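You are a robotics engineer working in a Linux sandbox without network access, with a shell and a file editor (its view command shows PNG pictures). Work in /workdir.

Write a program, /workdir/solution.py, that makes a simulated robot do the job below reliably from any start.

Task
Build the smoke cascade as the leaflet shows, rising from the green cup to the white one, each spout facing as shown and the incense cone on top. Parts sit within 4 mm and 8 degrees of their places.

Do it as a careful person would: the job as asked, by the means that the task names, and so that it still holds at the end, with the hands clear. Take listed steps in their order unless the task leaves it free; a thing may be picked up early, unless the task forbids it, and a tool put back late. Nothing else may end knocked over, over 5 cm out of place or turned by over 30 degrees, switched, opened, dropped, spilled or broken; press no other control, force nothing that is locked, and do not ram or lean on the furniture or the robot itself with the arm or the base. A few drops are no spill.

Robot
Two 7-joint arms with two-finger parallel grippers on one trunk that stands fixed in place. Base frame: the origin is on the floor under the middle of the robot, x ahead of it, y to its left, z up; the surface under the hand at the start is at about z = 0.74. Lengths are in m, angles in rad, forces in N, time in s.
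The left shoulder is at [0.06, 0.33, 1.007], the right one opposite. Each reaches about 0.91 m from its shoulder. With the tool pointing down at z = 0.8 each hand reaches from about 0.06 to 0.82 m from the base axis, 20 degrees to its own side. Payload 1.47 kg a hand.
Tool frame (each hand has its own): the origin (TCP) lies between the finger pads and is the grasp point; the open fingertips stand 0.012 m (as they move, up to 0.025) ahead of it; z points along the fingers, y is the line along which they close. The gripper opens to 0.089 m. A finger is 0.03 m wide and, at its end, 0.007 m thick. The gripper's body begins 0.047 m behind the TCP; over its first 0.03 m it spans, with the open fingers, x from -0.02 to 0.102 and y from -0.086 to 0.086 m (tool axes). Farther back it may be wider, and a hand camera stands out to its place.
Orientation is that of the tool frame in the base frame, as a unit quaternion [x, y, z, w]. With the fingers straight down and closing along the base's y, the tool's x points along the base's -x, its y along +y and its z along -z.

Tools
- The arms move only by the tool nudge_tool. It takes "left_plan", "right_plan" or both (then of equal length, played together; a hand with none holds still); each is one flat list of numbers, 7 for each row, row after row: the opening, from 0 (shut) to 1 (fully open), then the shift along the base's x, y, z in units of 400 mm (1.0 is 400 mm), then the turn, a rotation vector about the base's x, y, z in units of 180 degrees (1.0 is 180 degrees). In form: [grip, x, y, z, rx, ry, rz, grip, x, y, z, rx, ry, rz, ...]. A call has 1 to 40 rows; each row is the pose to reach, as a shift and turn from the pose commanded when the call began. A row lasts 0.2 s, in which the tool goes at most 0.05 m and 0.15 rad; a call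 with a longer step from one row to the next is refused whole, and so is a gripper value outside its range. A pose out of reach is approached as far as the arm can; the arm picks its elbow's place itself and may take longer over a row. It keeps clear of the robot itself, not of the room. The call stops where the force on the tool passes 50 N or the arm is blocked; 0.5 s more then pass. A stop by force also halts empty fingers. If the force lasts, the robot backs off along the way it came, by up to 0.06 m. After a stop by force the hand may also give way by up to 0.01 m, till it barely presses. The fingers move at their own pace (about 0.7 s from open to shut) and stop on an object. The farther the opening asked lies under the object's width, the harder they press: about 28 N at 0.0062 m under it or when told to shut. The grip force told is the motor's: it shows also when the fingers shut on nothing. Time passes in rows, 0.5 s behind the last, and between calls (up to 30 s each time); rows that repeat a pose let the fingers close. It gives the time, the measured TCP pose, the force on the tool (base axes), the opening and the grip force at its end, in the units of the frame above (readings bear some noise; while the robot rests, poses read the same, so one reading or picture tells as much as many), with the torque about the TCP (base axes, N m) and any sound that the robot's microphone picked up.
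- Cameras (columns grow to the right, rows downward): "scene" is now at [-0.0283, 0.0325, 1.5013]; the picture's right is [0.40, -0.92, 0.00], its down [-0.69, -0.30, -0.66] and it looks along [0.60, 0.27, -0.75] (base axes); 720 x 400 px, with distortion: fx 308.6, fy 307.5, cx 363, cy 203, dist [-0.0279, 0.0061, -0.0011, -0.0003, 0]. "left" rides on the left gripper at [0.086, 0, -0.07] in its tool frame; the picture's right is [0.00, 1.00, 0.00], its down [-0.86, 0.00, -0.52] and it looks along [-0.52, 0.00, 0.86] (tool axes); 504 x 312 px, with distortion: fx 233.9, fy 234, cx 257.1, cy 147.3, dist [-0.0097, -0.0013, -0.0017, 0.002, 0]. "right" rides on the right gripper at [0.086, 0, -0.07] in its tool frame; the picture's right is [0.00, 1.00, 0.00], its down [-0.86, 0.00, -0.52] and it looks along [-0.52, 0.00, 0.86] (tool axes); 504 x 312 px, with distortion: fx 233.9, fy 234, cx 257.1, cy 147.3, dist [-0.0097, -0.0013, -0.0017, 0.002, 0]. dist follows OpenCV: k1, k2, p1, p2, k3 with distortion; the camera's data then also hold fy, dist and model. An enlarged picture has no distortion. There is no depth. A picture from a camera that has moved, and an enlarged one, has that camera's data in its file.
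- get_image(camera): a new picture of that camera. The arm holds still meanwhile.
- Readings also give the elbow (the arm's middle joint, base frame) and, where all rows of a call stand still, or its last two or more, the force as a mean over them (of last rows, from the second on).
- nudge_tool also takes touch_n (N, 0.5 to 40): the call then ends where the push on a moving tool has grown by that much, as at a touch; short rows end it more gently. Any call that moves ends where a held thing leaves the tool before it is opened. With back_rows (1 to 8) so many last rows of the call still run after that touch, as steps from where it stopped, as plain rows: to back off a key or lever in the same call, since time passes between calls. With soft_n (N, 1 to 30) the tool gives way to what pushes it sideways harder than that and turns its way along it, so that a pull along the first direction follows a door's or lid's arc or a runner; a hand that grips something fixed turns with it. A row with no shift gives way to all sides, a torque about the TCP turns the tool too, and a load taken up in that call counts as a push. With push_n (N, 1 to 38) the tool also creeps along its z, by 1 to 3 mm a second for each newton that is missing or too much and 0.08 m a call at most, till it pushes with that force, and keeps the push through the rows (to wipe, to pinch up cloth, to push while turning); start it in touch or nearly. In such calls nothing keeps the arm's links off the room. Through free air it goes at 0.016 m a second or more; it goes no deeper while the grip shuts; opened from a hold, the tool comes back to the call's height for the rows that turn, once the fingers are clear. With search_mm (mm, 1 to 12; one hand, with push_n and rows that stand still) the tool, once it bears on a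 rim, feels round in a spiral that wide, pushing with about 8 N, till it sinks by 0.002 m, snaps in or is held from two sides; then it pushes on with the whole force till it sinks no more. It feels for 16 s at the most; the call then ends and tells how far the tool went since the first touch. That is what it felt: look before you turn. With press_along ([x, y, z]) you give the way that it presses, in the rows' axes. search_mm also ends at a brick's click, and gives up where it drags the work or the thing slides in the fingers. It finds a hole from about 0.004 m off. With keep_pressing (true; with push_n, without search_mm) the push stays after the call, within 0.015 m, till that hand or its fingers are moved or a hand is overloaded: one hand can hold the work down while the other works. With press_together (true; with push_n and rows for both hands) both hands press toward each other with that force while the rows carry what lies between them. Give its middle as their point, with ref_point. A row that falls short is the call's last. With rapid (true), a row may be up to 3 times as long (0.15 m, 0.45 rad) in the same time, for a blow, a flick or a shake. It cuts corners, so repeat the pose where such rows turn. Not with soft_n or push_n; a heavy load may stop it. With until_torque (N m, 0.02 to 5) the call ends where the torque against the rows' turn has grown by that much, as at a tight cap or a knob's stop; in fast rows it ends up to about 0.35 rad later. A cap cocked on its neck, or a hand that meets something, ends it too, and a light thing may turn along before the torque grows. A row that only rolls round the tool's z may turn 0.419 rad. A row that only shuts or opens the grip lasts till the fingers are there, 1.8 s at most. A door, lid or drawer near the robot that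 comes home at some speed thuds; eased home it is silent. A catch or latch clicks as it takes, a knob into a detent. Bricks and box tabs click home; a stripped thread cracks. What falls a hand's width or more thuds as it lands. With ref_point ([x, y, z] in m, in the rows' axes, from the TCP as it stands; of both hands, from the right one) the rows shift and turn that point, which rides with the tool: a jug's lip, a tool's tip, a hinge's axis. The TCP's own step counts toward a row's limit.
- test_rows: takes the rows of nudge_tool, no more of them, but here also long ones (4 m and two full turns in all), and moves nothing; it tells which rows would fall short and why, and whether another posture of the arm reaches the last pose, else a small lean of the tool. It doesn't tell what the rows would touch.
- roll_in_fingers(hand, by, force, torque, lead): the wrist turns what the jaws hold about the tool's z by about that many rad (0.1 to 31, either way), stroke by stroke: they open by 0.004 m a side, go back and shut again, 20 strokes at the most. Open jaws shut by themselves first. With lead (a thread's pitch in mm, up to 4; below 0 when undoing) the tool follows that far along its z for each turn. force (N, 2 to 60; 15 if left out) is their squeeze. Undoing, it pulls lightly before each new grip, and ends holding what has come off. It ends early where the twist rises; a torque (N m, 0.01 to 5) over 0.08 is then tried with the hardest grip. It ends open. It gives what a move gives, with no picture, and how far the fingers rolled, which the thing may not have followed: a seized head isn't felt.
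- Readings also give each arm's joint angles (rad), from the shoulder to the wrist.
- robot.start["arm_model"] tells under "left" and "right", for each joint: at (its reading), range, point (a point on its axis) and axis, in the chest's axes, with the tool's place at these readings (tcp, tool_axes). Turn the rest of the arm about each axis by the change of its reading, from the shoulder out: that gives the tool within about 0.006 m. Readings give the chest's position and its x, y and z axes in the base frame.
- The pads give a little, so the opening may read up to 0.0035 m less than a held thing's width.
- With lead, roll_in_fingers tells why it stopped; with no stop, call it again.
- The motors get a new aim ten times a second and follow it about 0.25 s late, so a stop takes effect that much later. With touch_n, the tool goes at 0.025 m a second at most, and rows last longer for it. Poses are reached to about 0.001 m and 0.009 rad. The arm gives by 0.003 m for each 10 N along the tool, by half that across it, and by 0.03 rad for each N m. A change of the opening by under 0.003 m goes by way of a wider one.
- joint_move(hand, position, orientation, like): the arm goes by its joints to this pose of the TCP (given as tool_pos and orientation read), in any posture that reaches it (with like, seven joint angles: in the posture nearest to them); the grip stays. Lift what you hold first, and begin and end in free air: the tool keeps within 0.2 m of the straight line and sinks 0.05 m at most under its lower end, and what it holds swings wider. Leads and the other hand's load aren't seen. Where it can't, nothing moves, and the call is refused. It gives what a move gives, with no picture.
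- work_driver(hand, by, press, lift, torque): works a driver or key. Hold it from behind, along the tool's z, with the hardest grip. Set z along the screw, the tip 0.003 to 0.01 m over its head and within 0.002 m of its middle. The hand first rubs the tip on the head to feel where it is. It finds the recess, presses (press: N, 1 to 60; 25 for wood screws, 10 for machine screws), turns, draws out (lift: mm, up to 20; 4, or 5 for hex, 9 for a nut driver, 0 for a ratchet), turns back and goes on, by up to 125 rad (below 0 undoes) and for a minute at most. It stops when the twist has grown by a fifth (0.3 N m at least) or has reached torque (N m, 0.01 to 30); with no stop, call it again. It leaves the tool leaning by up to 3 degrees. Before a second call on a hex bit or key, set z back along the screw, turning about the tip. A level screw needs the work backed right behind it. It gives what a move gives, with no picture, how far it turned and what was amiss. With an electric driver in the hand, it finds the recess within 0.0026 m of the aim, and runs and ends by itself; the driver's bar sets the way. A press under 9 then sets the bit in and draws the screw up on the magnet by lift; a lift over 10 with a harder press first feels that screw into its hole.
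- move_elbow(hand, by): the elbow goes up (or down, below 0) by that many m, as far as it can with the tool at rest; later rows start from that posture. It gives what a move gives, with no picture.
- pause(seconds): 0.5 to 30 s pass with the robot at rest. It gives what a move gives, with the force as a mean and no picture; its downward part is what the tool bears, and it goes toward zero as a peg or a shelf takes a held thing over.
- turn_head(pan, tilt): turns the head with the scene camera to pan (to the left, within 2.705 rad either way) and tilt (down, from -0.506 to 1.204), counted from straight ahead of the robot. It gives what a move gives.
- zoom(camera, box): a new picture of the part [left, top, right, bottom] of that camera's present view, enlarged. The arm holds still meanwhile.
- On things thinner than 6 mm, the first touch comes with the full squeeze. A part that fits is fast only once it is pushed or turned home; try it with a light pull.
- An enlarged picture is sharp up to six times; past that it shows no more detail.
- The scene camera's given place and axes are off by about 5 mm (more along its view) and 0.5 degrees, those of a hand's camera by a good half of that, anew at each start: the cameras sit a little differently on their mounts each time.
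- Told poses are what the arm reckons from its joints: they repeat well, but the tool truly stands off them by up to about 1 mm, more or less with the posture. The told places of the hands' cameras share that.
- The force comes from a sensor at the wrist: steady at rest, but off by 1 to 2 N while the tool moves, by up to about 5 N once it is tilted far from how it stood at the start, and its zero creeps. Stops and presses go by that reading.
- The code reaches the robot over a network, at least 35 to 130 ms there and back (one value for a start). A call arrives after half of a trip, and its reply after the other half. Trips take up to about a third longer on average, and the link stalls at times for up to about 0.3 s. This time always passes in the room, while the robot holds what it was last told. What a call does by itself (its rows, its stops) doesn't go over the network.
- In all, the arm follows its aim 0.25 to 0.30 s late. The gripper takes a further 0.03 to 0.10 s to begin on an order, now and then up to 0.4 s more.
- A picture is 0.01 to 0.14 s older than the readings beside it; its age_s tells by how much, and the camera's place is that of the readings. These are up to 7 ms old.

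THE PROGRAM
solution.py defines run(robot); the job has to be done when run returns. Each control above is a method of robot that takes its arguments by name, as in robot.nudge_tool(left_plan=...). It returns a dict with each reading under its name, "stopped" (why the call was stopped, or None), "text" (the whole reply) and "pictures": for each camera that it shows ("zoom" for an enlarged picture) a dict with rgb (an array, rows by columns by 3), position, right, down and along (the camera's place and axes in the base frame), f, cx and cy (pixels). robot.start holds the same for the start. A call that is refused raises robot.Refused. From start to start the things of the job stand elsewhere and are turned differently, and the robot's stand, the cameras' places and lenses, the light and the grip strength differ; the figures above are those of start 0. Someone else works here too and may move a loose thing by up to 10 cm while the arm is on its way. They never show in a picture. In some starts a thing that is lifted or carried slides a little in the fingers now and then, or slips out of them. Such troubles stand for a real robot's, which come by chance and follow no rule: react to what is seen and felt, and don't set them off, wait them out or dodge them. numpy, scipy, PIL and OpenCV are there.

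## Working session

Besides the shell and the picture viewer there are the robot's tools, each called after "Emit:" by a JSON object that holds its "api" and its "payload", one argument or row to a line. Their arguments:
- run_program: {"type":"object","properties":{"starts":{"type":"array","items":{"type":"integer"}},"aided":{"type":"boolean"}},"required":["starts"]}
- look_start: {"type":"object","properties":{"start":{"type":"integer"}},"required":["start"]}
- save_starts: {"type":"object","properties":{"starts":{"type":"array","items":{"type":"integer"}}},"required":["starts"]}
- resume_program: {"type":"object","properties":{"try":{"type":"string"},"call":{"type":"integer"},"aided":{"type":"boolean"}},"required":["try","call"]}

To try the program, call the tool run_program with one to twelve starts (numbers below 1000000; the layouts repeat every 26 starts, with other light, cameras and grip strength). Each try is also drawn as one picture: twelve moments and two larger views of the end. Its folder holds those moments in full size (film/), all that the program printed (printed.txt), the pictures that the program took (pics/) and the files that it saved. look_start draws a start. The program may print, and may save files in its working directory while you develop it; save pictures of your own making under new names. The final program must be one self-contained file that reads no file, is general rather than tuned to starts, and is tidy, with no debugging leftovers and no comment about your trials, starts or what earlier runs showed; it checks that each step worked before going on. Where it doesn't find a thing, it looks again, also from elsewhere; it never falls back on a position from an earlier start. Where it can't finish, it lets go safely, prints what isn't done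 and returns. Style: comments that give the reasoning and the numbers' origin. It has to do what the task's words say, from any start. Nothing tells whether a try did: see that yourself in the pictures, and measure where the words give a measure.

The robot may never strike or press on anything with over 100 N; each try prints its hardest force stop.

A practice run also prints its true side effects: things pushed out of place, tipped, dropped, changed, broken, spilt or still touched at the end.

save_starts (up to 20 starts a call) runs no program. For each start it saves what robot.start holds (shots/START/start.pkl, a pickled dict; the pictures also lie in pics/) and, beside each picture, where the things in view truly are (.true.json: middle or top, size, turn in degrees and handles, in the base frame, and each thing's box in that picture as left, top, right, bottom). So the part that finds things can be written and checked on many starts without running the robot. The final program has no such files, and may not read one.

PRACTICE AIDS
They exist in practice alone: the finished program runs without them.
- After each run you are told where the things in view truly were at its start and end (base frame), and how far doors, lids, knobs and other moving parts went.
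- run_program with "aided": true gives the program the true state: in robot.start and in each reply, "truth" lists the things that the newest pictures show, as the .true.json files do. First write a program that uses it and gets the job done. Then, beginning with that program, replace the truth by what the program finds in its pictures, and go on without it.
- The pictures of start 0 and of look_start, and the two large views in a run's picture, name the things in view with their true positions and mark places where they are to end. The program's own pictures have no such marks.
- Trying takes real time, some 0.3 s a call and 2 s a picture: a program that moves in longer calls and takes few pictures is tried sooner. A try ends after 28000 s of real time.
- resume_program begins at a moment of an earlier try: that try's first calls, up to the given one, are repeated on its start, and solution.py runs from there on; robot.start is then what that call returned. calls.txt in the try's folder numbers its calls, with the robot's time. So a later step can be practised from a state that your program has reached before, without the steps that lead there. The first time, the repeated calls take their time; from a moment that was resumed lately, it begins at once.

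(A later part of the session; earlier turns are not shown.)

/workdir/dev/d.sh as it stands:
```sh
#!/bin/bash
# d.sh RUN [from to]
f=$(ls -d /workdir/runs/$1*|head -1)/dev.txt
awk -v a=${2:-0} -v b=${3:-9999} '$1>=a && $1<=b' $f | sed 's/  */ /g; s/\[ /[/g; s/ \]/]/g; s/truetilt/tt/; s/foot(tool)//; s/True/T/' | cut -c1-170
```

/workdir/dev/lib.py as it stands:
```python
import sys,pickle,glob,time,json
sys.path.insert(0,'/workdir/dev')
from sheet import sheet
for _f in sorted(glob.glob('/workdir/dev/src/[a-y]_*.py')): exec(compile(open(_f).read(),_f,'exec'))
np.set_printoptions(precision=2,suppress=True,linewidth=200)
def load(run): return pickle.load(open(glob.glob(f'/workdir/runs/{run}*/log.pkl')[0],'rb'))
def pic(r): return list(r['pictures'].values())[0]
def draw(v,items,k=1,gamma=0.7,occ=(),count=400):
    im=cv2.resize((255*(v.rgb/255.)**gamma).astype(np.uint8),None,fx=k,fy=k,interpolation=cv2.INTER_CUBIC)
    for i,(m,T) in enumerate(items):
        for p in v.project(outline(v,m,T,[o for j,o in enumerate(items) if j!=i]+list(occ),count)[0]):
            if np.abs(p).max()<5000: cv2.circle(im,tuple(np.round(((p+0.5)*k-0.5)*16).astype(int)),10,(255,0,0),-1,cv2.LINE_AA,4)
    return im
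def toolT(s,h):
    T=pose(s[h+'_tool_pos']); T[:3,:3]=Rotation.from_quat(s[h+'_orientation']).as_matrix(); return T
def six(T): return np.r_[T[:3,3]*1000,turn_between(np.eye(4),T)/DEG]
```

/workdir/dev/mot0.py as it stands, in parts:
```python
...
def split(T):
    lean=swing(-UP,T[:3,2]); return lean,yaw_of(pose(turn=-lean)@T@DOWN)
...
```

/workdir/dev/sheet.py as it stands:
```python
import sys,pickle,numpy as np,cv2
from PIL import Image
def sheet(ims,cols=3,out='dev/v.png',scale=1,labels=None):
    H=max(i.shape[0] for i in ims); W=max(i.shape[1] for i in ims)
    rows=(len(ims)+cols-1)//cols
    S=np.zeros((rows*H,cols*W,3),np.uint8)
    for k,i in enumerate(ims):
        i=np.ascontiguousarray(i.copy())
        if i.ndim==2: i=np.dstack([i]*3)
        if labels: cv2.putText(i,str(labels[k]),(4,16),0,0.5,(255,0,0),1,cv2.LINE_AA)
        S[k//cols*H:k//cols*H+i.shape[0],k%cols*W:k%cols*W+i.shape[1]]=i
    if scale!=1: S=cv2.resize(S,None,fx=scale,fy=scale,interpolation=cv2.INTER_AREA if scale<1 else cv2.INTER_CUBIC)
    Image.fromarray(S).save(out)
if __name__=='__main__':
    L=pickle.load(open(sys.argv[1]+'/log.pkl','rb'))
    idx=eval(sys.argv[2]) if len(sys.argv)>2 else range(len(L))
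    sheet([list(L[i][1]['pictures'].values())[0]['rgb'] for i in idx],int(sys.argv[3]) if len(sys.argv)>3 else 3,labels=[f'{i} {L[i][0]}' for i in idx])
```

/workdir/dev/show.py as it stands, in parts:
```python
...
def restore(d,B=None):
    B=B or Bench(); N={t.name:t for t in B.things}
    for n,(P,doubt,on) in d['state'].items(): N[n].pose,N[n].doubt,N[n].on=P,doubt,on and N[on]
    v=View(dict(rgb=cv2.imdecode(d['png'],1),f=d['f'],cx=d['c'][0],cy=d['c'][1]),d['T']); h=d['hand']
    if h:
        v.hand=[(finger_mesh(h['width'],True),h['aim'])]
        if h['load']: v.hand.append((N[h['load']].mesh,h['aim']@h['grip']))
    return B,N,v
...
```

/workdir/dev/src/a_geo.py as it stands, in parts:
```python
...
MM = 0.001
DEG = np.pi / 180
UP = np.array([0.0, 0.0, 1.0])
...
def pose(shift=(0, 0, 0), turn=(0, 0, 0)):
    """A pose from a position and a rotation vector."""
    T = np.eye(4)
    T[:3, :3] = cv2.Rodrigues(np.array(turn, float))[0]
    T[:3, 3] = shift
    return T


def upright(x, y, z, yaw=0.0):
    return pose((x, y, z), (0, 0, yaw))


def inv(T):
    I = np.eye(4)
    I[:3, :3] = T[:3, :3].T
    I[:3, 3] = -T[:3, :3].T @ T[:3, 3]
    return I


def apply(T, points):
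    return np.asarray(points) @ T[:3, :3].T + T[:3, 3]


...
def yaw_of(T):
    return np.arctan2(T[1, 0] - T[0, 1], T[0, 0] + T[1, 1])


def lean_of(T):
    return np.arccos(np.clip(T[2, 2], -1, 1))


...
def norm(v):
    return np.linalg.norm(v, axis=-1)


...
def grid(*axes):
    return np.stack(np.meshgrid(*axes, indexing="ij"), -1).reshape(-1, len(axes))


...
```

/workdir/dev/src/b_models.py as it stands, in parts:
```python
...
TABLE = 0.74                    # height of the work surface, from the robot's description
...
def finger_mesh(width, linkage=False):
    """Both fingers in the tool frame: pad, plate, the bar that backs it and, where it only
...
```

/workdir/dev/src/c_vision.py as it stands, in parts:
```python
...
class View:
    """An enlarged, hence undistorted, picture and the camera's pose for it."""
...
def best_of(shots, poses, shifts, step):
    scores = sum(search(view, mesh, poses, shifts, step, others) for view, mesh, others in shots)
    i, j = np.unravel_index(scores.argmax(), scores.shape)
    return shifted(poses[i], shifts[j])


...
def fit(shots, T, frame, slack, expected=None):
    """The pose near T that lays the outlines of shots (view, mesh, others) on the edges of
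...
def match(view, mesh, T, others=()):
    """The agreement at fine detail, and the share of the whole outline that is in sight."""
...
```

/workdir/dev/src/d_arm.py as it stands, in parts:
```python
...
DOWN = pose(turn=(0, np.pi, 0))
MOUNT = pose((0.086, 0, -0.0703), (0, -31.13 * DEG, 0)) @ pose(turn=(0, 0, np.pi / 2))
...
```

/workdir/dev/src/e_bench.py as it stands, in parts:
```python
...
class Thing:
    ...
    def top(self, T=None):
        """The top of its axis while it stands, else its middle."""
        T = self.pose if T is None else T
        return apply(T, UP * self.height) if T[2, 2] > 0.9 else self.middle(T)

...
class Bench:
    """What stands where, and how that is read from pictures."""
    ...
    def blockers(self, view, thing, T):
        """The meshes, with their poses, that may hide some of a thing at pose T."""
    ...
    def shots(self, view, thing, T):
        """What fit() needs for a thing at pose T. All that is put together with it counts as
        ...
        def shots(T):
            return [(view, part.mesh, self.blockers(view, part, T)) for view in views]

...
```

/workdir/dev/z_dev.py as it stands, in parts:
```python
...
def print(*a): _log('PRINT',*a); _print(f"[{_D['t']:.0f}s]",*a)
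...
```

View /workdir/runs/024_start45/film.png

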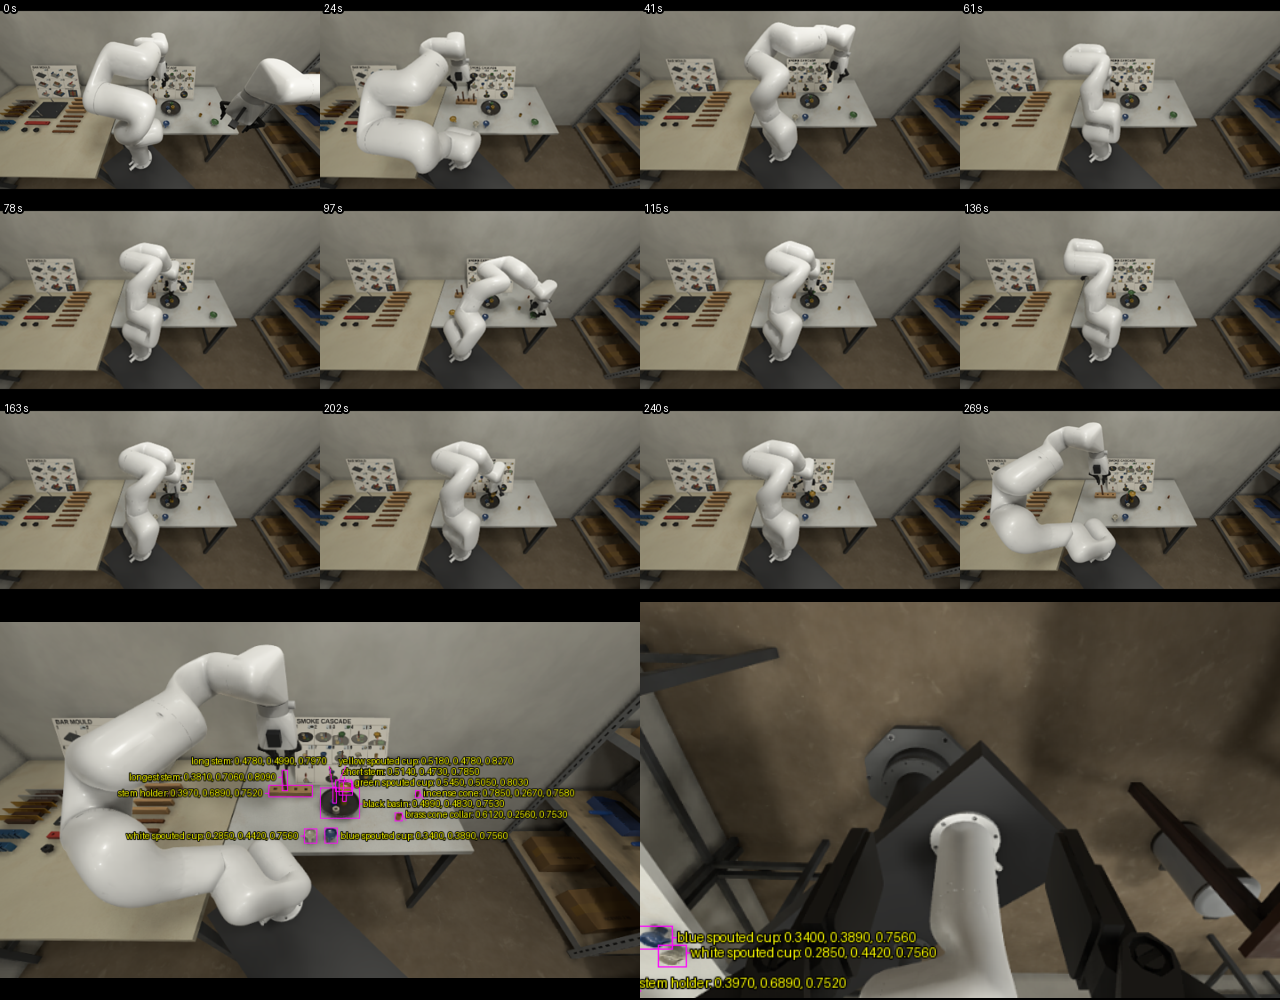

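```bash
cd /workdir/dev; grep -H calib ../runs/024*/dev.txt | sed 's/.*runs.//; s/dev.txt//; s/  */ /g'; ./d.sh 024_start48 0 150; cat stats.py; python3 stats.py 024
```

```text
024_start40/: 4.9 #6 calib left True [ 1.5 1.8 -4.6 0. 0.1 0. ]
024_start40/: 15.7 #14 calib right True [ 0.3 0.8 1. -0.1 0.2 -0. ]
024_start41/: 4.7 #6 calib left True [0.2 0.6 2.9 0.1 0.3 0.2]
024_start41/: 15.2 #14 calib right True [-0.5 1.7 -1.9 0.1 0.2 0.1]
024_start45/: 4.8 #6 calib left True [ 1. 1. -2.7 0.1 0.2 0. ]
024_start45/: 15.5 #14 calib right True [ 0.8 1.9 6.2 -0.1 0.1 -0.3]
024_start47/: 4.7 #6 calib left True [-2.1 0.3 -3.9 -0. 0.3 0.1]
024_start47/: 15.3 #14 calib right True [ 0.9 0.3 -2.3 0. -0. 0. ]
024_start48/: 4.5 #6 calib left True [-3.3 -0.9 -0.9 -0. 0.4 0.2]
024_start48/: 15.3 #14 calib right True [ 1.5 1.3 -2.2 0.1 -0.2 -0.2]
024_start49/: 4.7 #6 calib left True [ 2.3 -0.4 -3.5 0.1 0.4 -0.2]
024_start49/: 15.3 #14 calib right True [-1. 0.1 4.2 -0.1 -0.2 -0.2]
 4.5 #6 calib left T [-3.3 -0.9 -0.9 -0. 0.4 0.2]
 15.3 #14 calib right T [1.5 1.3 -2.2 0.1 -0.2 -0.2]
 25.0 #19 v0 find basin T 0.9s lean0 err [-8.9 -2.4 1.] -1.5 tt 0
 27.4 #26 v1 find leaflet T 0.7s lean0 
 27.4 #26 v5 find stem holder T 5.9s lean0 
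 27.4 #26 v5 find green cup T 2.1s lean0 err [-5.8 -0.2 0.2] -0.0 tt 0
 27.4 #26 v5 find yellow cup T 1.1s lean0 err [-2.8 0.3 0.2] -0.8 tt 0
 27.4 #26 v5 find blue cup T 1.3s lean0 err [-7.5 -0.6 0.2] 0.4 tt 0
 27.4 #26 v5 find white cup T 2.1s lean0 err [-3.4 0.8 0.1] -0.8 tt 0
 27.4 #26 v5 find collar T 1.5s lean0 err [-8.3 -2.1 0.6] 0.0 tt 0
 27.4 #26 v5 find incense cone T 1.5s lean0 err [-7.2 -3.1 0.3] -0.0 tt 0
 42.6 #29 v6 track basin T m0.75 sh1.00 d[7.2 2.2] 1.3 err [-1.7 -0.1 1.] -0.2 tt 0
 44.8 #31 v7 track leaflet False m0.64 sh0.14 d[5.8 1.4] -0.0 
 49.3 #33 v8 track leaflet False m0.76 sh0.17 d[7.1 7.3] 0.8 
 52.8 #35 v9 track stem holder T m0.89 sh0.85 d[5.6 2.3] 0.5 err [0.8 0.3 0.] 0.0 tt 0
 52.8 #35 PLAN shortest stem left c2.3 w12 tilt-8 post[124. 1.4] 0.1s
 70.2 #41 v10 track shortest stem T m0.83 sh0.72 d[-1.4 0.9] -0.2 err [-0.4 1.2 0.] -0.2 tt 0
 74.1 #43 lower 25.0 left -0.1 F[0.0, 0.0, -0.2] side[0.8 -0.4]
 84.8 #49 v11 grip shortest stem w12.0 m0.79 [0.6 0.1 -2.2] [-0.1 0.4 -0.1] err [-1.3 0.8 2.1] -0.7 tt 0
 84.8 #49 v12 track basin T m0.80 sh0.38 d[0.4 0.4] -0.1 err [-1.3 0.3 1.] -0.3 tt 0
 100.8 #64 ease left 1.9 side[-2.6 1.] 19 17 14 12 9 7 5 2 2/3 2/3 2/4 2/4 2/6
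 101.8 #66 v13 grip shortest stem w12.0 m0.84 [2.8 -0.1 0.6] [-0.2 4.1 0.2] err [-0.1 -1. 1.9] -0.3 tt 0
 105.3 #69 v14 track basin T m0.81 sh0.40 d[-0.1 0.] 0.0 err [-1.4 0.3 1.] -0.3 tt 0
 105.3 #69 v15 track shortest stem T m0.76 sh0.73 d[-0.6 0.8] 0.2 err [-1.3 1.6 0.] -0.1 tt 0
 108.1 #71 v16 track green cup T m0.79 sh1.00 d[4.8 0.4] 0.2 err [-1. 0.2 0.2] 0.2 tt 0
 108.1 #71 PLAN green cup right c0.7 w55 tilt0 post[126.6 1.7] 0.0s
 117.8 #75 v17 track green cup T m0.72 sh0.98 d[0.4 0.6] 0.2 err [-0.7 0.9 0.2] 0.4 tt 0
 121.6 #77 lower 25.0 left 0.2 F[0.0, 0.0, -0.4] side[0.7 -0.3]
 130.8 #83 v18 grip green cup w55.1 m0.72 [0.1 -0. -1.1] [-0. 0.2 -0.4] err [-0.1 0.9 1.] -0.2 tt 0
 130.8 #83 v19 track shortest stem T m0.77 sh0.64 d[0.2 -0.9] -0.5 err [-0.5 -0.1 0.] -0.8 tt 0
 140.8 #92 ease left 1.1 side[0.1 0.] 11 9 7 5 3 1/2 1/4
 141.8 #94 v20 grip green cup w55.1 m0.76 [-0.1 0.1 0.] [-0. -0.1 0.1] err [0.6 0.3 1.4] 0.2 tt 0
 145.0 #97 v21 track basin T m0.77 sh0.12 d[0.1 -0.2] -0.3 err [-0.7 -0.9 1.] -1.0 tt 0
 145.0 #97 v22 track green cup T m0.74 sh0.98 d[-0.4 -0.6] 0.3 err [-0.2 -0.8 0.2] 0.3 tt 0
 145.0 #97 PLAN short stem left c3.5 w12 tilt0 post[130.2 -1.6] 0.5s
import re,glob,sys,collections,numpy as np
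S=collections.defaultdict(list)
for pat in sys.argv[1:]:
  for f in glob.glob(f'/workdir/runs/{pat}*/dev.txt'):
    for l in open(f):
        m=re.search(r'v\d+ (track|grip) ([a-z ]+?) (True|False|w[\d.]+) m(-?[\d.]+) (?:sh([\d.]+))?.*err \[(.*?)\] (\S+)',l)
        if m:
            e=np.array(m[6].split(),float); n=m[2].split()[-1]; bad=np.hypot(*e[:2])>5.5
            S[m[1],n,'BAD' if bad else 'ok'].append((float(m[4]),float(m[5] or 1),np.hypot(*e[:2]),abs(float(m[7])),abs(e[2])))
for k in sorted(S):
    a=np.array(S[k]); print(k,len(a),'m',np.sort(a[:,0])[-5:] if k[2]=='BAD' else np.percentile(a[:,0],[0,3,10,50]).round(2),'sh',a[:,1].min(),'err',np.percentile(a[:,2],[50,95]).round(1),'yaw',np.percentile(a[:,3],[95,100]).round(1),'z',np.percentile(a[:,4],[95,100]).round(1))
('grip', 'collar', 'ok') 10 m [0.67 0.67 0.67 0.73] sh 1.0 err [1.  2.3] yaw [0. 0.] z [1.5 1.9]
('grip', 'cone', 'ok') 10 m [0.67 0.69 0.72 0.84] sh 1.0 err [1.6 2.5] yaw [0. 0.] z [1.2 1.2]
('grip', 'cup', 'ok') 51 m [0.57 0.62 0.64 0.74] sh 1.0 err [0.9 1.8] yaw [0.8 1.9] z [2.9 3.7]
('grip', 'stem', 'ok') 57 m [0.63 0.66 0.7  0.78] sh 1.0 err [1.1 2.7] yaw [1.1 1.8] z [7.1 7.8]
('track', 'basin', 'ok') 84 m [0.28 0.49 0.58 0.75] sh 0.06 err [1.3 4.6] yaw [1.8 3.3] z [1. 1.]
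('track', 'collar', 'ok') 25 m [0.7  0.7  0.72 0.83] sh 0.63 err [1.3 2. ] yaw [0. 0.] z [0.7 0.7]
('track', 'cone', 'ok') 17 m [0.62 0.62 0.63 0.91] sh 0.73 err [1.5 2.4] yaw [0. 0.] z [0.6 0.6]
('track', 'cup', 'BAD') 9 m [0.14 0.15 0.16 0.17 0.23] sh 0.73 err [50.  92.4] yaw [37.3 45.1] z [4.1 4.1]
('track', 'cup', 'ok') 87 m [0.6  0.66 0.7  0.77] sh 0.77 err [1.3 2.2] yaw [1.3 1.8] z [0.2 4.2]
('track', 'holder', 'ok') 6 m [0.82 0.83 0.84 0.87] sh 0.83 err [1.3 2.1] yaw [0.4 0.4] z [0. 0.]
('track', 'stem', 'ok') 78 m [0.59 0.62 0.69 0.83] sh 0.33 err [1.7 2.9] yaw [1.5 2.1] z [0. 4.]
```

```bash
cd /workdir/dev; ./d.sh 024_start45 225 255; cat t3.py; python3 show.py 024_start48 24 25 26 31 32 35
```

```text
 227.0 #160 v37 grip long stem w12.0 m0.75 [0.8 -0.2 -0.7] [0.2 0.5 -0.1] err [1.2 -0.7 0.7] 0.1 tt 0
 227.0 #160 v38 track basin T m0.58 sh0.51 d[0.8 -3.] 0.0 err [2. 0.4 1.] -0.7 tt 0
 243.5 #175 ease left 0.5 side[0.6 -1.2] 20 18 17/3 17/4 17/4 15/2 13 10 8 6 3 1 1/4
 244.5 #177 v39 grip long stem w12.0 m0.76 [2.4 -0.2 0.1] [0.2 1.5 -0.4] err [0.4 -0.2 0.6] 1.0 tt 1
 247.5 #180 v40 track basin False m0.35 sh0.28 d[0.4 -0.7] 1.0 err [2.4 -0.2 1.] 0.3 tt 0
 247.5 #180 v41 track long stem T m0.84 sh0.81 d[-0.6 -1.3] 0.1 err [1.6 -1.3 0.] 0.4 tt 0
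 250.8 #182 v42 track blue cup T m0.81 sh1.00 d[6.6 -2.4] 0.7 err [1.8 -1.2 0.1] 1.3 tt 0
 250.8 #182 PRINT Trying again: no hold on the blue cup is free and in reach.
 250.8 #182 STATE
 253.1 #184 v43 track blue cup T m0.82 sh1.00 d[-0.1 0.3] -0.0 err [1.7 -0.8 0.1] 1.3 tt 0
 253.1 #184 PRINT Trying again: no hold on the blue cup is free and in reach.
 253.1 #184 STATE
# planner on the true layouts
from t2 import *
def layout(n):
    th=truths([(0,0,{'truth':json.load(open(f))['things']}) for f in glob.glob(f'../shots/{n}/pics/*.true.json')])
    for d in glob.glob('../runs/*_start*'):
        if int(d.split('start')[-1])%26==n and int(d.split('/')[-1][:3])==12: th={**truths(pickle.load(open(d+'/log.pkl','rb'))),**th}
    return th
if __name__=='__main__':
  for n in eval(sys.argv[1]):
    th=layout(n); b=Builder(type('R',(),{'start':pickle.load(open(f'../shots/{n}/start.pkl','rb'))})); B=b.bench
    for a in b.arms: a.aim=a.rest
    if 'stem holder' not in th and 'short stem' in th and 'long stem' in th: T=th['short stem'].copy(); T[:3,3]=(T[:3,3]+th['long stem'][:3,3])/2-[0,0,0.008]; th['stem holder']=T
    for t in B.things:
        if t.name in th: t.pose,t.doubt=th[t.name],(0.5*MM if t is not B.leaflet else 2*MM)
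    b.spots=[t.middle() for t in B.known([B.leaflet])]; out=[]; t0=time.time()
    for p in B.parts:
        if p.pose is None: out.append('?')
        else:
            c=b.plan_move(p,p.pose,p.goal(),True)[0]
            try:
                arm,start,hold,stop=b.plan(p); b.arm=arm; out.append(f"{arm.side[0]}{c:.0f}t{lean_of(hold@DOWN)/DEG:.0f}"+('S' if stop is not None else ''))
            except Trouble: out.append('FAIL')
        p.pose,p.on,p.doubt=p.goal(),p.support,0.5*MM
    print(n,'L' if B.leaflet.pose is not None else '-',' '.join(f'{o:9}' for o in out),round(time.time()-t0))
```

View /workdir/dev/v.png

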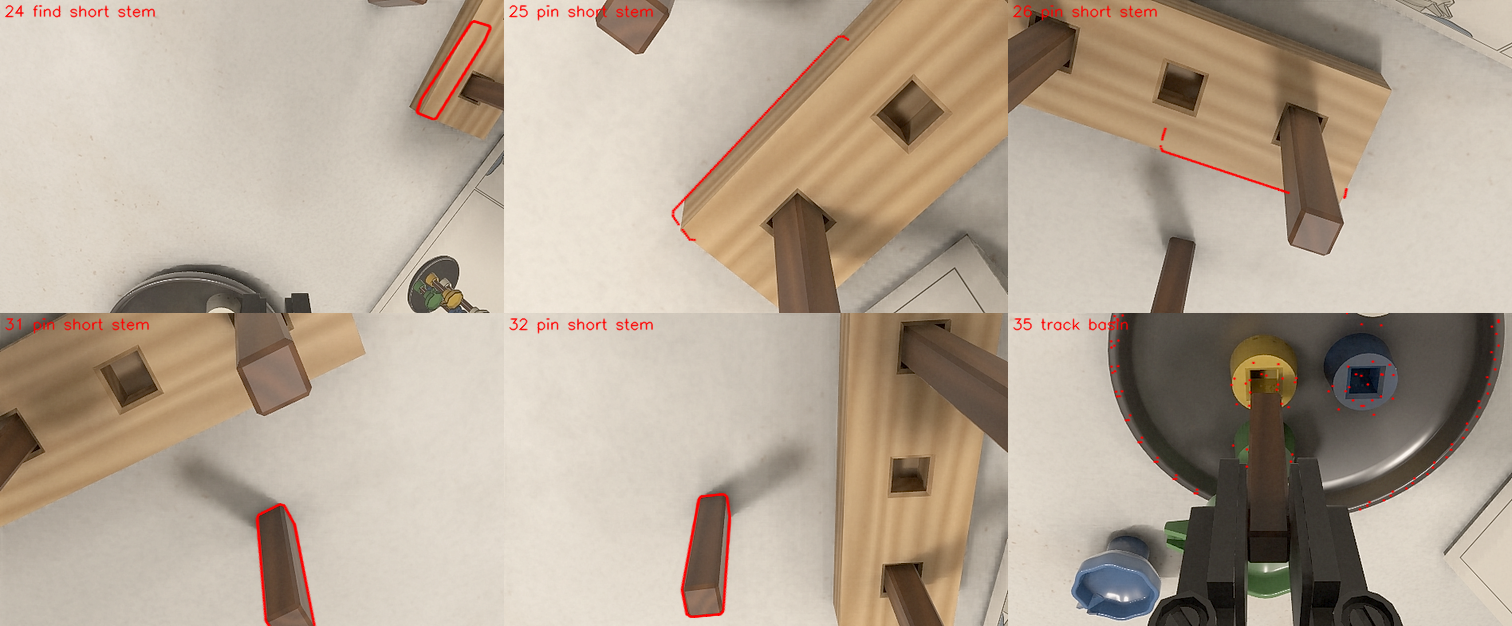

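```bash
cd /workdir/dev; ls ../runs/024_start48/pics | head -24; cat ../runs/024_start48/pics/$(ls ../runs/024_start48/pics | grep json | sed -n 5p); echo; cat t2.py | head -30; python3 - <<'E'
from lib import *
L=load('024_start48'); print(L['vis'][6]['truth'][0]); print([ (i,c[0]) for i,c in enumerate(L['calls'][:36])])
E
nproc
```

```text
000_left.json
000_left.png
000_right.json
000_right.png
000_scene.json
000_scene.png
002_zoom.json
002_zoom.png
004_zoom.json
004_zoom.png
006_zoom.json
006_zoom.png
012_zoom.json
012_zoom.png
014_zoom.json
014_zoom.png
016_zoom.json
016_zoom.png
021_scene.json
021_scene.png
022_zoom.json
022_zoom.png
024_scene.json
024_scene.png
{"position": [0.3789, 0.6493, 1.1077], "right": [0.0014, 1.0, 0.0009], "down": [0.8559, -0.0016, 0.5172], "along": [0.5172, 0.0, -0.8559], "f": 448.8, "cx": 253.2, "cy": 25.7, "age_s": 0.034}
from lib import *
NAMES={'black basin':'basin','brass cone collar':'collar'}
def truths(L):
    th={}
    for k,a,r in L:
        for t in r.get('truth',[]):
            n=NAMES.get(t['name'],t['name'].replace(' spouted',''))
            c=np.array(t['centre']); y=t['yaw']*DEG
            if 'cup' in n: c=c-0.006*np.array([np.cos(y),np.sin(y),0])
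            if n=='leaflet': y+=np.pi/2; c=c-0.09*np.array([np.cos(y),np.sin(y),0])
            th[n]=upright(c[0],c[1],t['foot_top_z'][0],y)
    return th
if __name__=='__main__':
  st={}
  for n in (26,28,32,33,35,39,42,45,47,49,50,29):
    L=load(f'012_start{n}'); Z=[r for k,a,r in L if k=='zoom' and a['camera']=='scene']; th=truths(L)
    V=[View(pic(r),camera_pose(pic(r))) for r in Z]; B=Bench(); ims=[]
    for t in [B.basin,B.leaflet,B.holder,*B.cups,B.collar,B.cone]:
        t0=time.time(); out=[]
        for v in (V[1:2] if t.radius>0.08 else V[2:]):
            for T,s in itertools.islice(B.candidates(v,t,th['basin'][:3,3],0.55),3):
                T,m,share=B.settle(v,t,T,2*t.step,np.pi if t.radius<0.05 else 0.3 if t is B.basin else 0.06)
                out.append((m*min(1,share/0.7),s,T,tint(v,t,T,B.blockers(v,t,T)),share))
        out.sort(key=lambda o:-o[0])
        if t.name not in th: th[t.name]=out[0][2]
        good=[o for o in out if norm((o[2]-th[t.name])[:2,3])<0.03]; bad=[o for o in out if norm((o[2]-th[t.name])[:2,3])>=0.03]
        if good: B.set(t,good[0][2],0.01)
        g=good[0] if good else None
        st.setdefault(t.name,[]).append((n,g and np.r_[g[0],g[1],g[3],(g[2]-th[t.name])[:2,3]*1000,wrap(yaw_of(g[2])-yaw_of(th[t.name]),t.period or 1e-9)/DEG],bad and np.r_[bad[0][0],bad[0][1],bad[0][3]],time.time()-t0))
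    if n in (26,50): sheet([draw(v,[(t.mesh,t.pose) for t in B.known()]) for v in V[1:5]],2,'v.png' if n==26 else 'v2.png')
{'name': 'black basin', 'centre': [0.563, -0.119, 0.753], 'size': [0.174, 0.171, 0.026], 'yaw': -69.0, 'tilt': 0, 'foot_top_z': [0.74, 0.766]}
[(0, 'nudge_tool'), (1, 'zoom'), (2, 'nudge_tool'), (3, 'zoom'), (4, 'nudge_tool'), (5, 'zoom'), (6, 'nudge_tool'), (7, 'nudge_tool'), (8, 'nudge_tool'), (9, 'zoom'), (10, 'nudge_tool'), (11, 'zoom'), (12, 'nudge_tool'), (13, 'zoom'), (14, 'nudge_tool'), (15, 'nudge_tool'), (16, 'turn_head'), (17, 'get_image'), (18, 'zoom'), (19, 'turn_head'), (20, 'get_image'), (21, 'zoom'), (22, 'zoom'), (23, 'zoom'), (24, 'zoom'), (25, 'zoom'), (26, 'joint_move'), (27, 'nudge_tool'), (28, 'zoom'), (29, 'nudge_tool'), (30, 'zoom'), (31, 'nudge_tool'), (32, 'zoom'), (33, 'nudge_tool'), (34, 'zoom'), (35, 'nudge_tool')]
2
```

```bash
cd /workdir/dev; cat > c1.py <<'E'
# truth-based mount per arm, and the free-height basin fit
from show import *
NAMES={'black basin':'basin','brass cone collar':'collar'}
def tpose(d,name):
    for t in d['truth']:
        n=NAMES.get(t['name'],t['name'].replace(' spouted',''))
        if n==name and t['tilt']==0:
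            c=np.array(t['centre']); y=t['yaw']*DEG
            if 'cup' in n: c=c-0.006*np.array([np.cos(y),np.sin(y),0])
            return upright(c[0],c[1],t['foot_top_z'][0],y)
def arms(L):
    out={}
    for d in L['vis']:
        if d['hand']: out.setdefault(tuple(np.round((inv(d['hand']['aim'])@d['T'])[:3,3],6)),[]).append(d)
    return out
if __name__=='__main__':
  B=Bench()
  for f in sorted(glob.glob(f'/workdir/runs/{sys.argv[1]}*/log.pkl')):
    L=pickle.load(open(f,'rb'))
    for key,ds in arms(L).items():
        mount=inv(ds[0]['hand']['aim'])@ds[0]['T']; shots=[]; dz=[]
        for d in ds:
            if d['kind']!='track' or d['name']=='leaflet': continue
            T=tpose(d,d['name'])
            if T is None or norm((T-d['out'])[:3,3])>0.008: continue
            _,N,v=restore(d,B); t=N[d['name']]; oth=B.blockers(v,t,d['out']); A=inv(d['hand']['aim'])
            if t.name=='basin':
                m0,sh=match(v,t.mesh,d['out'],oth)
                if sh>0.35:
                    P=d['out']
                    for _ in range(2): P=fit([(v,t.mesh,oth)],P,pose(P[:3,3]),np.array([.01,.01,.01,0,0,.03]))
                    dz.append(f"{(P[2,3]-TABLE)*1000:.1f}({sh:.1f},{m0:.2f}>{match(v,t.mesh,P,oth)[0]:.2f})")
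            # 3D error in the tool frame, for the linear solve
            shots.append((A[:3,:3]@(t.top(d['out'])-t.top(T)),apply(A,t.top(T)),A[:3,:3]@UP))
        # camera offset c (shift only + turn) that explains the errors: err = (I - r u^T/(u.r)) (c + w x r)
        J=[];y=[]
        for e,p,u in shots:
            r=p-mount[:3,3]; Pm=np.eye(3)-np.outer(r,u)/(u@r); K=np.array([np.cross(a,r) for a in np.eye(3)]).T
            J.append(np.hstack([Pm,Pm@K])); y.append(e)
        if len(J)<6: continue
        J=np.vstack(J); y=np.concatenate(y); x=np.linalg.solve(J.T@J/1e-6+np.diag([1/.004**2]*3+[1/(.3*DEG)**2]*3),J.T@y/1e-6)
        rms=lambda e:np.sqrt((e**2).sum()/len(shots))*1000
        print(f.split('/')[3][-2:],len(shots),'cal',six(inv(MOUNT)@mount).round(1),'| err tool',(x[:3]*1000).round(1),(x[3:]/DEG).round(2),f'rms {rms(y):.1f}>{rms(y-J@x):.1f}','dz',' '.join(dz[:4]))
E
python3 c1.py 024; python3 c1.py 021
```

```text
40 38 cal [ 1.5  1.8 -4.6  0.   0.1  0. ] | err tool [-1.8 -0.2 -0.2] [ 0.    0.2  -0.11] rms 1.6>1.1 dz -0.2(1.0,0.78>0.78) -0.3(0.4,0.75>0.75) -0.2(0.4,0.80>0.81) 1.0(0.4,0.83>0.85)
40 14 cal [ 0.3  0.8  1.  -0.1  0.2 -0. ] | err tool [-0.5  0.1 -0.4] [-0.02 -0.02  0.02] rms 1.0>0.5 dz 
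41 43 cal [0.2 0.6 2.9 0.1 0.3 0.2] | err tool [-1.4  0.  -0.5] [ 0.02  0.   -0.07] rms 1.8>0.7 dz 1.5(1.0,0.82>0.83) -0.3(0.5,0.76>0.77) -0.4(0.5,0.75>0.76) 0.0(0.4,0.77>0.78)
41 9 cal [-0.5  1.7 -1.9  0.1  0.2  0.1] | err tool [-1.5  0.4 -0.8] [-0.03 -0.01  0.03] rms 2.0>0.4 dz 
45 31 cal [ 1.   1.  -2.7  0.1  0.2  0. ] | err tool [-2.6  0.1  0.8] [0.02 0.11 0.03] rms 1.9>0.9 dz 1.2(1.0,0.80>0.80) 0.5(0.4,0.82>0.82) 1.0(0.4,0.70>0.72) 1.7(0.5,0.58>0.77)
47 48 cal [-2.1  0.3 -3.9 -0.   0.3  0.1] | err tool [-0.4  0.3 -1.2] [-0.12  0.    0.1 ] rms 1.5>0.8 dz 1.0(1.0,0.81>0.81) 0.7(0.4,0.82>0.84) 0.2(0.5,0.76>0.76) 0.3(0.5,0.77>0.80)
48 24 cal [ 1.5  1.3 -2.2  0.1 -0.2 -0.2] | err tool [-1.3 -0.3 -0.1] [ 0.    0.02 -0.05] rms 1.5>0.7 dz 0.1(1.0,0.75>0.75) 0.5(0.4,0.75>0.76) 0.3(0.4,0.79>0.81)
48 37 cal [-3.3 -0.9 -0.9 -0.   0.4  0.2] | err tool [-5.3  0.1  4.8] [-0.03 -0.09  0.15] rms 3.3>1.7 dz 0.3(0.4,0.80>0.79) 0.4(0.4,0.81>0.81) 2.4(0.4,0.60>0.72) 1.1(0.4,0.49>0.57)
49 45 cal [ 2.3 -0.4 -3.5  0.1  0.4 -0.2] | err tool [-0.4 -0.1 -1.3] [0.04 0.06 0.  ] rms 1.2>0.8 dz 2.4(1.0,0.80>0.80) 0.0(0.5,0.74>0.74) -0.4(0.4,0.76>0.77) 0.6(0.4,0.82>0.84)
49 7 cal [-1.   0.1  4.2 -0.1 -0.2 -0.2] | err tool [ 0.8 -0.3 -2. ] [-0.03  0.04  0.02] rms 0.9>0.7 dz 
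37 38 cal [-1.1 -0.2 -4.5 -0.2  0.1 -0.2] | err tool [-1.1 -0.3 -0.6] [-0.04  0.04 -0.  ] rms 1.4>0.6 dz 1.4(1.0,0.84>0.83) 1.5(0.4,0.71>0.82) 1.1(0.5,0.81>0.83) 1.6(0.5,0.76>0.85)
37 13 cal [ 4.3 -0.5  0.3 -0.1 -0.2 -0.1] | err tool [-0.1  0.3 -0.1] [ 0.11 -0.02 -0.06] rms 0.7>0.6 dz 
38 13 cal [ 1.4 -1.2 -3.4 -0.1 -0.   0.2] | err tool [-2.2 -0.9 -0.6] [-0.22  0.35 -0.12] rms 1.7>0.9 dz 0.6(1.0,0.79>0.79) -0.3(0.5,0.70>0.70) -0.4(0.4,0.80>0.82) -0.1(0.4,0.64>0.63)
40 36 cal [ 1.5  1.7 -4.6  0.   0.1  0. ] | err tool [-0.5 -0.3 -0.6] [-0.05 -0.05 -0.14] rms 1.5>0.8 dz 0.2(1.0,0.77>0.77) -0.2(0.4,0.75>0.75) -0.2(0.4,0.80>0.81) 1.2(0.4,0.78>0.86)
41 37 cal [0.2 0.6 2.9 0.1 0.3 0.2] | err tool [-0.7  0.1 -0.7] [ 0.11 -0.12 -0.09] rms 2.1>0.9 dz 1.1(1.0,0.84>0.84) -0.4(0.5,0.72>0.74) -0.4(0.5,0.77>0.77) 0.2(0.4,0.77>0.78)
43 30 cal [-3.3  1.  -4.8 -0.1 -0.1 -0.3] | err tool [-2.1  0.2 -0.3] [-0.01  0.22  0.06] rms 1.8>1.2 dz 0.8(1.0,0.82>0.82) -0.8(0.5,0.77>0.78) -0.9(0.4,0.75>0.74) 1.2(0.4,0.78>0.82)
43 18 cal [-2.5 -0.6 -3.7  0.   0.1  0.2] | err tool [-0.2  0.1 -1.5] [-0.06  0.05  0.11] rms 1.1>0.5 dz 0.4(0.4,0.90>0.91)
44 38 cal [-0.3 -0.7 -1.8 -0.2 -0.2  0. ] | err tool [-1.5  0.2 -0.8] [0.01 0.3  0.09] rms 1.2>0.8 dz -0.4(1.0,0.83>0.83) 0.4(0.4,0.91>0.90) -0.8(0.4,0.87>0.89) -0.8(0.4,0.80>0.86)
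44 12 cal [-3.2  0.4 -1.1  0.1 -0.1 -0.2] | err tool [ 1.3 -0.1 -2.4] [-0.08  0.07  0.1 ] rms 1.0>0.9 dz 
46 26 cal [-2.4  1.4 -7.5  0.1  0.3  0. ] | err tool [-0.6  0.5  2.1] [ 0.12 -0.18 -0.04] rms 1.9>1.7 dz -1.7(1.0,0.75>0.72) -0.8(1.0,0.76>0.76)
46 25 cal [ 0.1  2.8  1.3  0.1 -0.1 -0. ] | err tool [-1.8 -0.8  0.3] [-0.19  0.   -0.15] rms 2.0>1.0 dz 0.8(0.5,0.72>0.75) 0.1(0.5,0.76>0.76) 0.5(0.4,0.76>0.74) 1.6(0.5,0.84>0.84)
48 13 cal [ 1.5  1.3 -2.2  0.1 -0.2 -0.2] | err tool [-0.3 -0.2 -1.1] [ 0.09 -0.12 -0.15] rms 1.9>0.8 dz 0.1(1.0,0.77>0.77) 0.2(0.4,0.80>0.82)
48 20 cal [-3.2 -0.9 -0.9 -0.   0.4  0.2] | err tool [-4.9  0.   3.3] [-0.04  0.05 -0.05] rms 2.9>1.3 dz 0.6(0.4,0.80>0.77) 0.3(0.4,0.82>0.82) 1.1(0.4,0.61>0.60) 1.8(0.4,0.63>0.59)
50 29 cal [-3.9 -2.6 -0.5  0.1  0.1  0.1] | err tool [ 0.2 -0.4 -2.8] [-0.05 -0.08 -0.18] rms 2.0>0.8 dz 1.1(1.0,0.82>0.83) 2.1(0.4,0.58>0.80) 1.5(0.5,0.57>0.83) 1.6(0.5,0.54>0.80)
50 19 cal [ 0.4  3.  -1.3  0.1  0.2  0.1] | err tool [-0.6  0.2 -1.6] [ 0.03 -0.04 -0.09] rms 1.9>0.7 dz 
```

```bash
cd /workdir/dev; cat > c2.py <<'E'
from c1 import *
B=Bench(); L=load(sys.argv[1]); idx={id(d):i for i,d in enumerate(L['vis'])}
for key,ds in arms(L).items():
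    print(np.array(key)*1000)
    for d in ds:
        if d['kind']!='track' or d['name']=='leaflet': continue
        T=tpose(d,d['name'])
        if T is None or norm((T-d['out'])[:3,3])>0.008: continue
        _,N,v=restore(d,B); t=N[d['name']]; A=inv(d['hand']['aim']); oth=B.blockers(v,t,d['out'])
        P=d['out']
        for _ in range(2): P=fit([(v,t.mesh,oth)],P,pose(P[:3,3]),np.array([.01,.01,.01,0,0,.03]))
        print(idx[id(d)],d['name'][:9].ljust(9),'err',(A[:3,:3]@(t.top(d['out'])-t.top(T))*1000).round(1),'at',(apply(A,t.top(T))*1000).round(),'tool',(d['hand']['aim'][:3,3]*1000).round(),'yaw',round(yaw_of(d['hand']['aim']@DOWN)/DEG),'tilt',round(lean_of(d['hand']['aim']@DOWN)/DEG),'dz',round((P-d['out'])[2,3]*1000,1),'z',round((d['out']-T)[2,3]*1000,1))
E
python3 c2.py 024_start48 | tail -38
```

```text
15 shortest  err [-1.9  0.6 -0.3] at [-9. -1. 53.] tool [ 561. -169.  852.] yaw 111 tilt 8 dz 3.7 z 0.0
16 green cup err [-1.1  0.7  0. ] at [-13.  -5. 158.] tool [ 387. -109.  931.] yaw 112 tilt 0 dz 3.2 z 0.0
23 short ste err [-1.5  0.4 -0. ] at [-6.  0. 53.] tool [650. 318. 875.] yaw -87 tilt 0 dz 3.1 z 0.0
33 short ste err [ 0.6 -0.7 -4. ] at [-6.  0. 58.] tool [578. 203. 872.] yaw -84 tilt 0 dz -1.7 z 4.0
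35 basin     err [-4.9 -1.  -0. ] at [ -5.  19. 101.] tool [ 544. -121.  869.] yaw -70 tilt 0 dz 2.4 z 0.0
37 basin     err [-5.1 -1.2 -0. ] at [ -1.  19. 104.] tool [ 545. -125.  872.] yaw -70 tilt 0 dz 1.1 z 0.0
39 basin     err [-5.2 -1.  -0.1] at [ -1.  19. 103.] tool [ 545. -126.  871.] yaw -71 tilt 1 dz 0.9 z 0.0
41 basin     err [-4.7 -1.  -0.5] at [ -9.  20. 123.] tool [ 545. -128.  892.] yaw -72 tilt 6 dz 2.0 z 0.0
43 basin     err [-4.5 -0.9 -0.5] at [-10.  19. 124.] tool [ 545. -127.  893.] yaw -71 tilt 6 dz 3.0 z 0.0
45 basin     err [-4.3 -0.9 -0.4] at [ -9.  17. 123.] tool [ 546. -127.  891.] yaw -72 tilt 6 dz 1.9 z 0.0
47 basin     err [-3.4 -2.  -0.4] at [-11.  19. 125.] tool [ 544. -127.  893.] yaw -72 tilt 6 dz 0.2 z 0.0
49 short ste err [-2.8  0.9 -0. ] at [ -8.  -1. 130.] tool [413.  -6. 944.] yaw 157 tilt 0 dz 2.3 z 0.0
56 yellow cu err [-2.  -0.7  0. ] at [-12.  -0. 157.] tool [503. 427. 929.] yaw -158 tilt 0 dz 4.4 z 0.0
57 yellow cu err [-1.5  0.1 -0. ] at [-2. -1. 51.] tool [489. 421. 824.] yaw 66 tilt 0 dz -0.3 z -0.0
67 yellow cu err [ 1.1 -0.2 -4.1] at [-1.  1. 57.] tool [425. 422. 829.] yaw -158 tilt 0 dz -1.4 z 4.1
69 short ste err [-1.9 -0.4 -0. ] at [12.  0. 51.] tool [ 544. -138.  873.] yaw -91 tilt 0 dz -2.8 z 0.0
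71 short ste err [-3.  -0.5  0. ] at [15.  0. 52.] tool [ 545. -140.  874.] yaw -91 tilt 0 dz 3.1 z 0.0
75 basin     err [-4.4  0.   0. ] at [ 10.  17. 131.] tool [ 544. -127.  899.] yaw -93 tilt 0 dz 1.3 z 0.0
76 yellow cu err [-2.5 -0.1  0. ] at [ 2.  0. 56.] tool [ 544. -127.  899.] yaw -93 tilt 0 dz 2.5 z 0.0
77 long stem err [-3.1 -0.1 -0.4] at [-8.  1. 54.] tool [656. 175. 900.] yaw -88 tilt 8 dz 2.6 z 0.0
79 basin     err [-3.6  1.7 -0.5] at [-47.  -4. 131.] tool [ 590. -114.  904.] yaw -160 tilt 8 dz 1.5 z 0.0
81 basin     err [-3.8  1.5 -0.5] at [-41.  -2. 133.] tool [ 585. -113.  905.] yaw -160 tilt 7 dz 1.8 z 0.0
83 basin     err [-2.9  0.5 -0.3] at [-41.  -1. 128.] tool [ 586. -110.  899.] yaw -160 tilt 7 dz 1.1 z 0.0
84 long stem err [-3.  -0.1 -0.3] at [-6.  1. 53.] tool [ 586. -110.  899.] yaw -160 tilt 7 dz 2.9 z 0.0
85 blue cup  err [-2.6  0.9 -0.8] at [ -2.  -4. 157.] tool [ 470. -267.  924.] yaw 157 tilt 17 dz -1.1 z -0.0
92 longest s err [-2.8 -0.3  0. ] at [ 1. -4. 52.] tool [652. 262. 922.] yaw -177 tilt 0 dz 2.9 z 0.0
94 basin     err [-3.  -1.3 -0. ] at [-45. -26. 162.] tool [571. -69. 930.] yaw -70 tilt 0 dz 1.4 z 0.0
96 basin     err [-3.  -1.1  0. ] at [-41. -24. 155.] tool [570. -70. 922.] yaw -70 tilt 1 dz 0.3 z 0.0
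97 longest s err [-2.5 -0.8  0. ] at [ 2.  2. 52.] tool [570. -70. 922.] yaw -70 tilt 1 dz 2.7 z 0.0
98 white cup err [-1.4  0.  -0. ] at [-17.   3. 153.] tool [434. 216. 925.] yaw -45 tilt 0 dz 2.6 z 0.0
99 white cup err [-1.7 -0.2  0. ] at [-2. -1. 54.] tool [450. 204. 826.] yaw 160 tilt 0 dz 3.1 z 0.0
101 longest s err [-2.8 -0.8 -0. ] at [14. -0. 53.] tool [570. -83. 923.] yaw -93 tilt 0 dz 3.9 z 0.0
103 basin     err [-2.7 -0.5  0. ] at [-46.  -7. 177.] tool [570. -72. 944.] yaw -92 tilt 1 dz 0.7 z 0.0
104 white cup err [-2.3 -0.   0. ] at [ 3.  1. 53.] tool [570. -72. 944.] yaw -92 tilt 1 dz 3.3 z 0.0
[-45.37 -84.71 -69.43]
[-41.01  89.92 -72.01]
[-43.36  90.46 -70.14]
[-43.12  90.83 -69.43]
```

```bash
cd /workdir/dev; cat > c3.py <<'E'
from c1 import *
from PIL import Image
def fshots(run,side,L=None):
    L=L or load(run); d=glob.glob(f'/workdir/runs/{run}*')[0]; zs=sorted(glob.glob(d+'/pics/*_zoom.json')); out=[]; k=0
    for i,(n,kw,r) in enumerate(L['calls'][:17]):
        if n=='zoom':
            if kw['camera']==side:
                j=json.load(open(zs[k])); j['rgb']=np.array(Image.open(zs[k][:-4]+'png').convert('RGB')); w=L['calls'][i-1][2][side+'_width']
                out.append((View(j,MOUNT),finger_mesh(w),(),w))
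            k+=1
    return out
if __name__=='__main__':
    ims=[]
    for run,side in (('024_start48','left'),('024_start47','left')):
        S=fshots(run,side); shots=[s[:3] for s in S]
        T=best_of(shots,[np.eye(4)],grid(*[np.arange(-13,14)*MM]*3),MM); print(six(T))
        T=fit(shots,T,MOUNT,np.r_[[5*MM]*3,[0.3*DEG]*3],np.eye(4)); print(six(T),[s[3] for s in S],[match(v,m,T)[0] for v,m,_ in shots])
        ims+=[draw(v,[(m,T)],1,gamma=0.5,count=200) for v,m,_ in shots]
    sheet(ims,3,'v.png')
    print(load('024_start48')['calls'][1][2].keys())
E
python3 c3.py
```

```text
[-2.  3.  0.  0.  0.  0.]
[-1.23  2.57  0.37  0.47  0.01  0.06] [0.0143, 0.0403, 0.0663] [np.float32(0.67692274), np.float32(0.64722234), np.float32(0.6670913)]
[-2.  2.  4.  0.  0.  0.]
[-1.76  1.63  3.54  0.26  0.    0.1 ] [0.0136, 0.0397, 0.0657] [np.float32(0.5827955), np.float32(0.5570171), np.float32(0.55736065)]
dict_keys(['stopped', 'text', '1.92 times; it has an f, cx and cy of its own', 'truth'])
```

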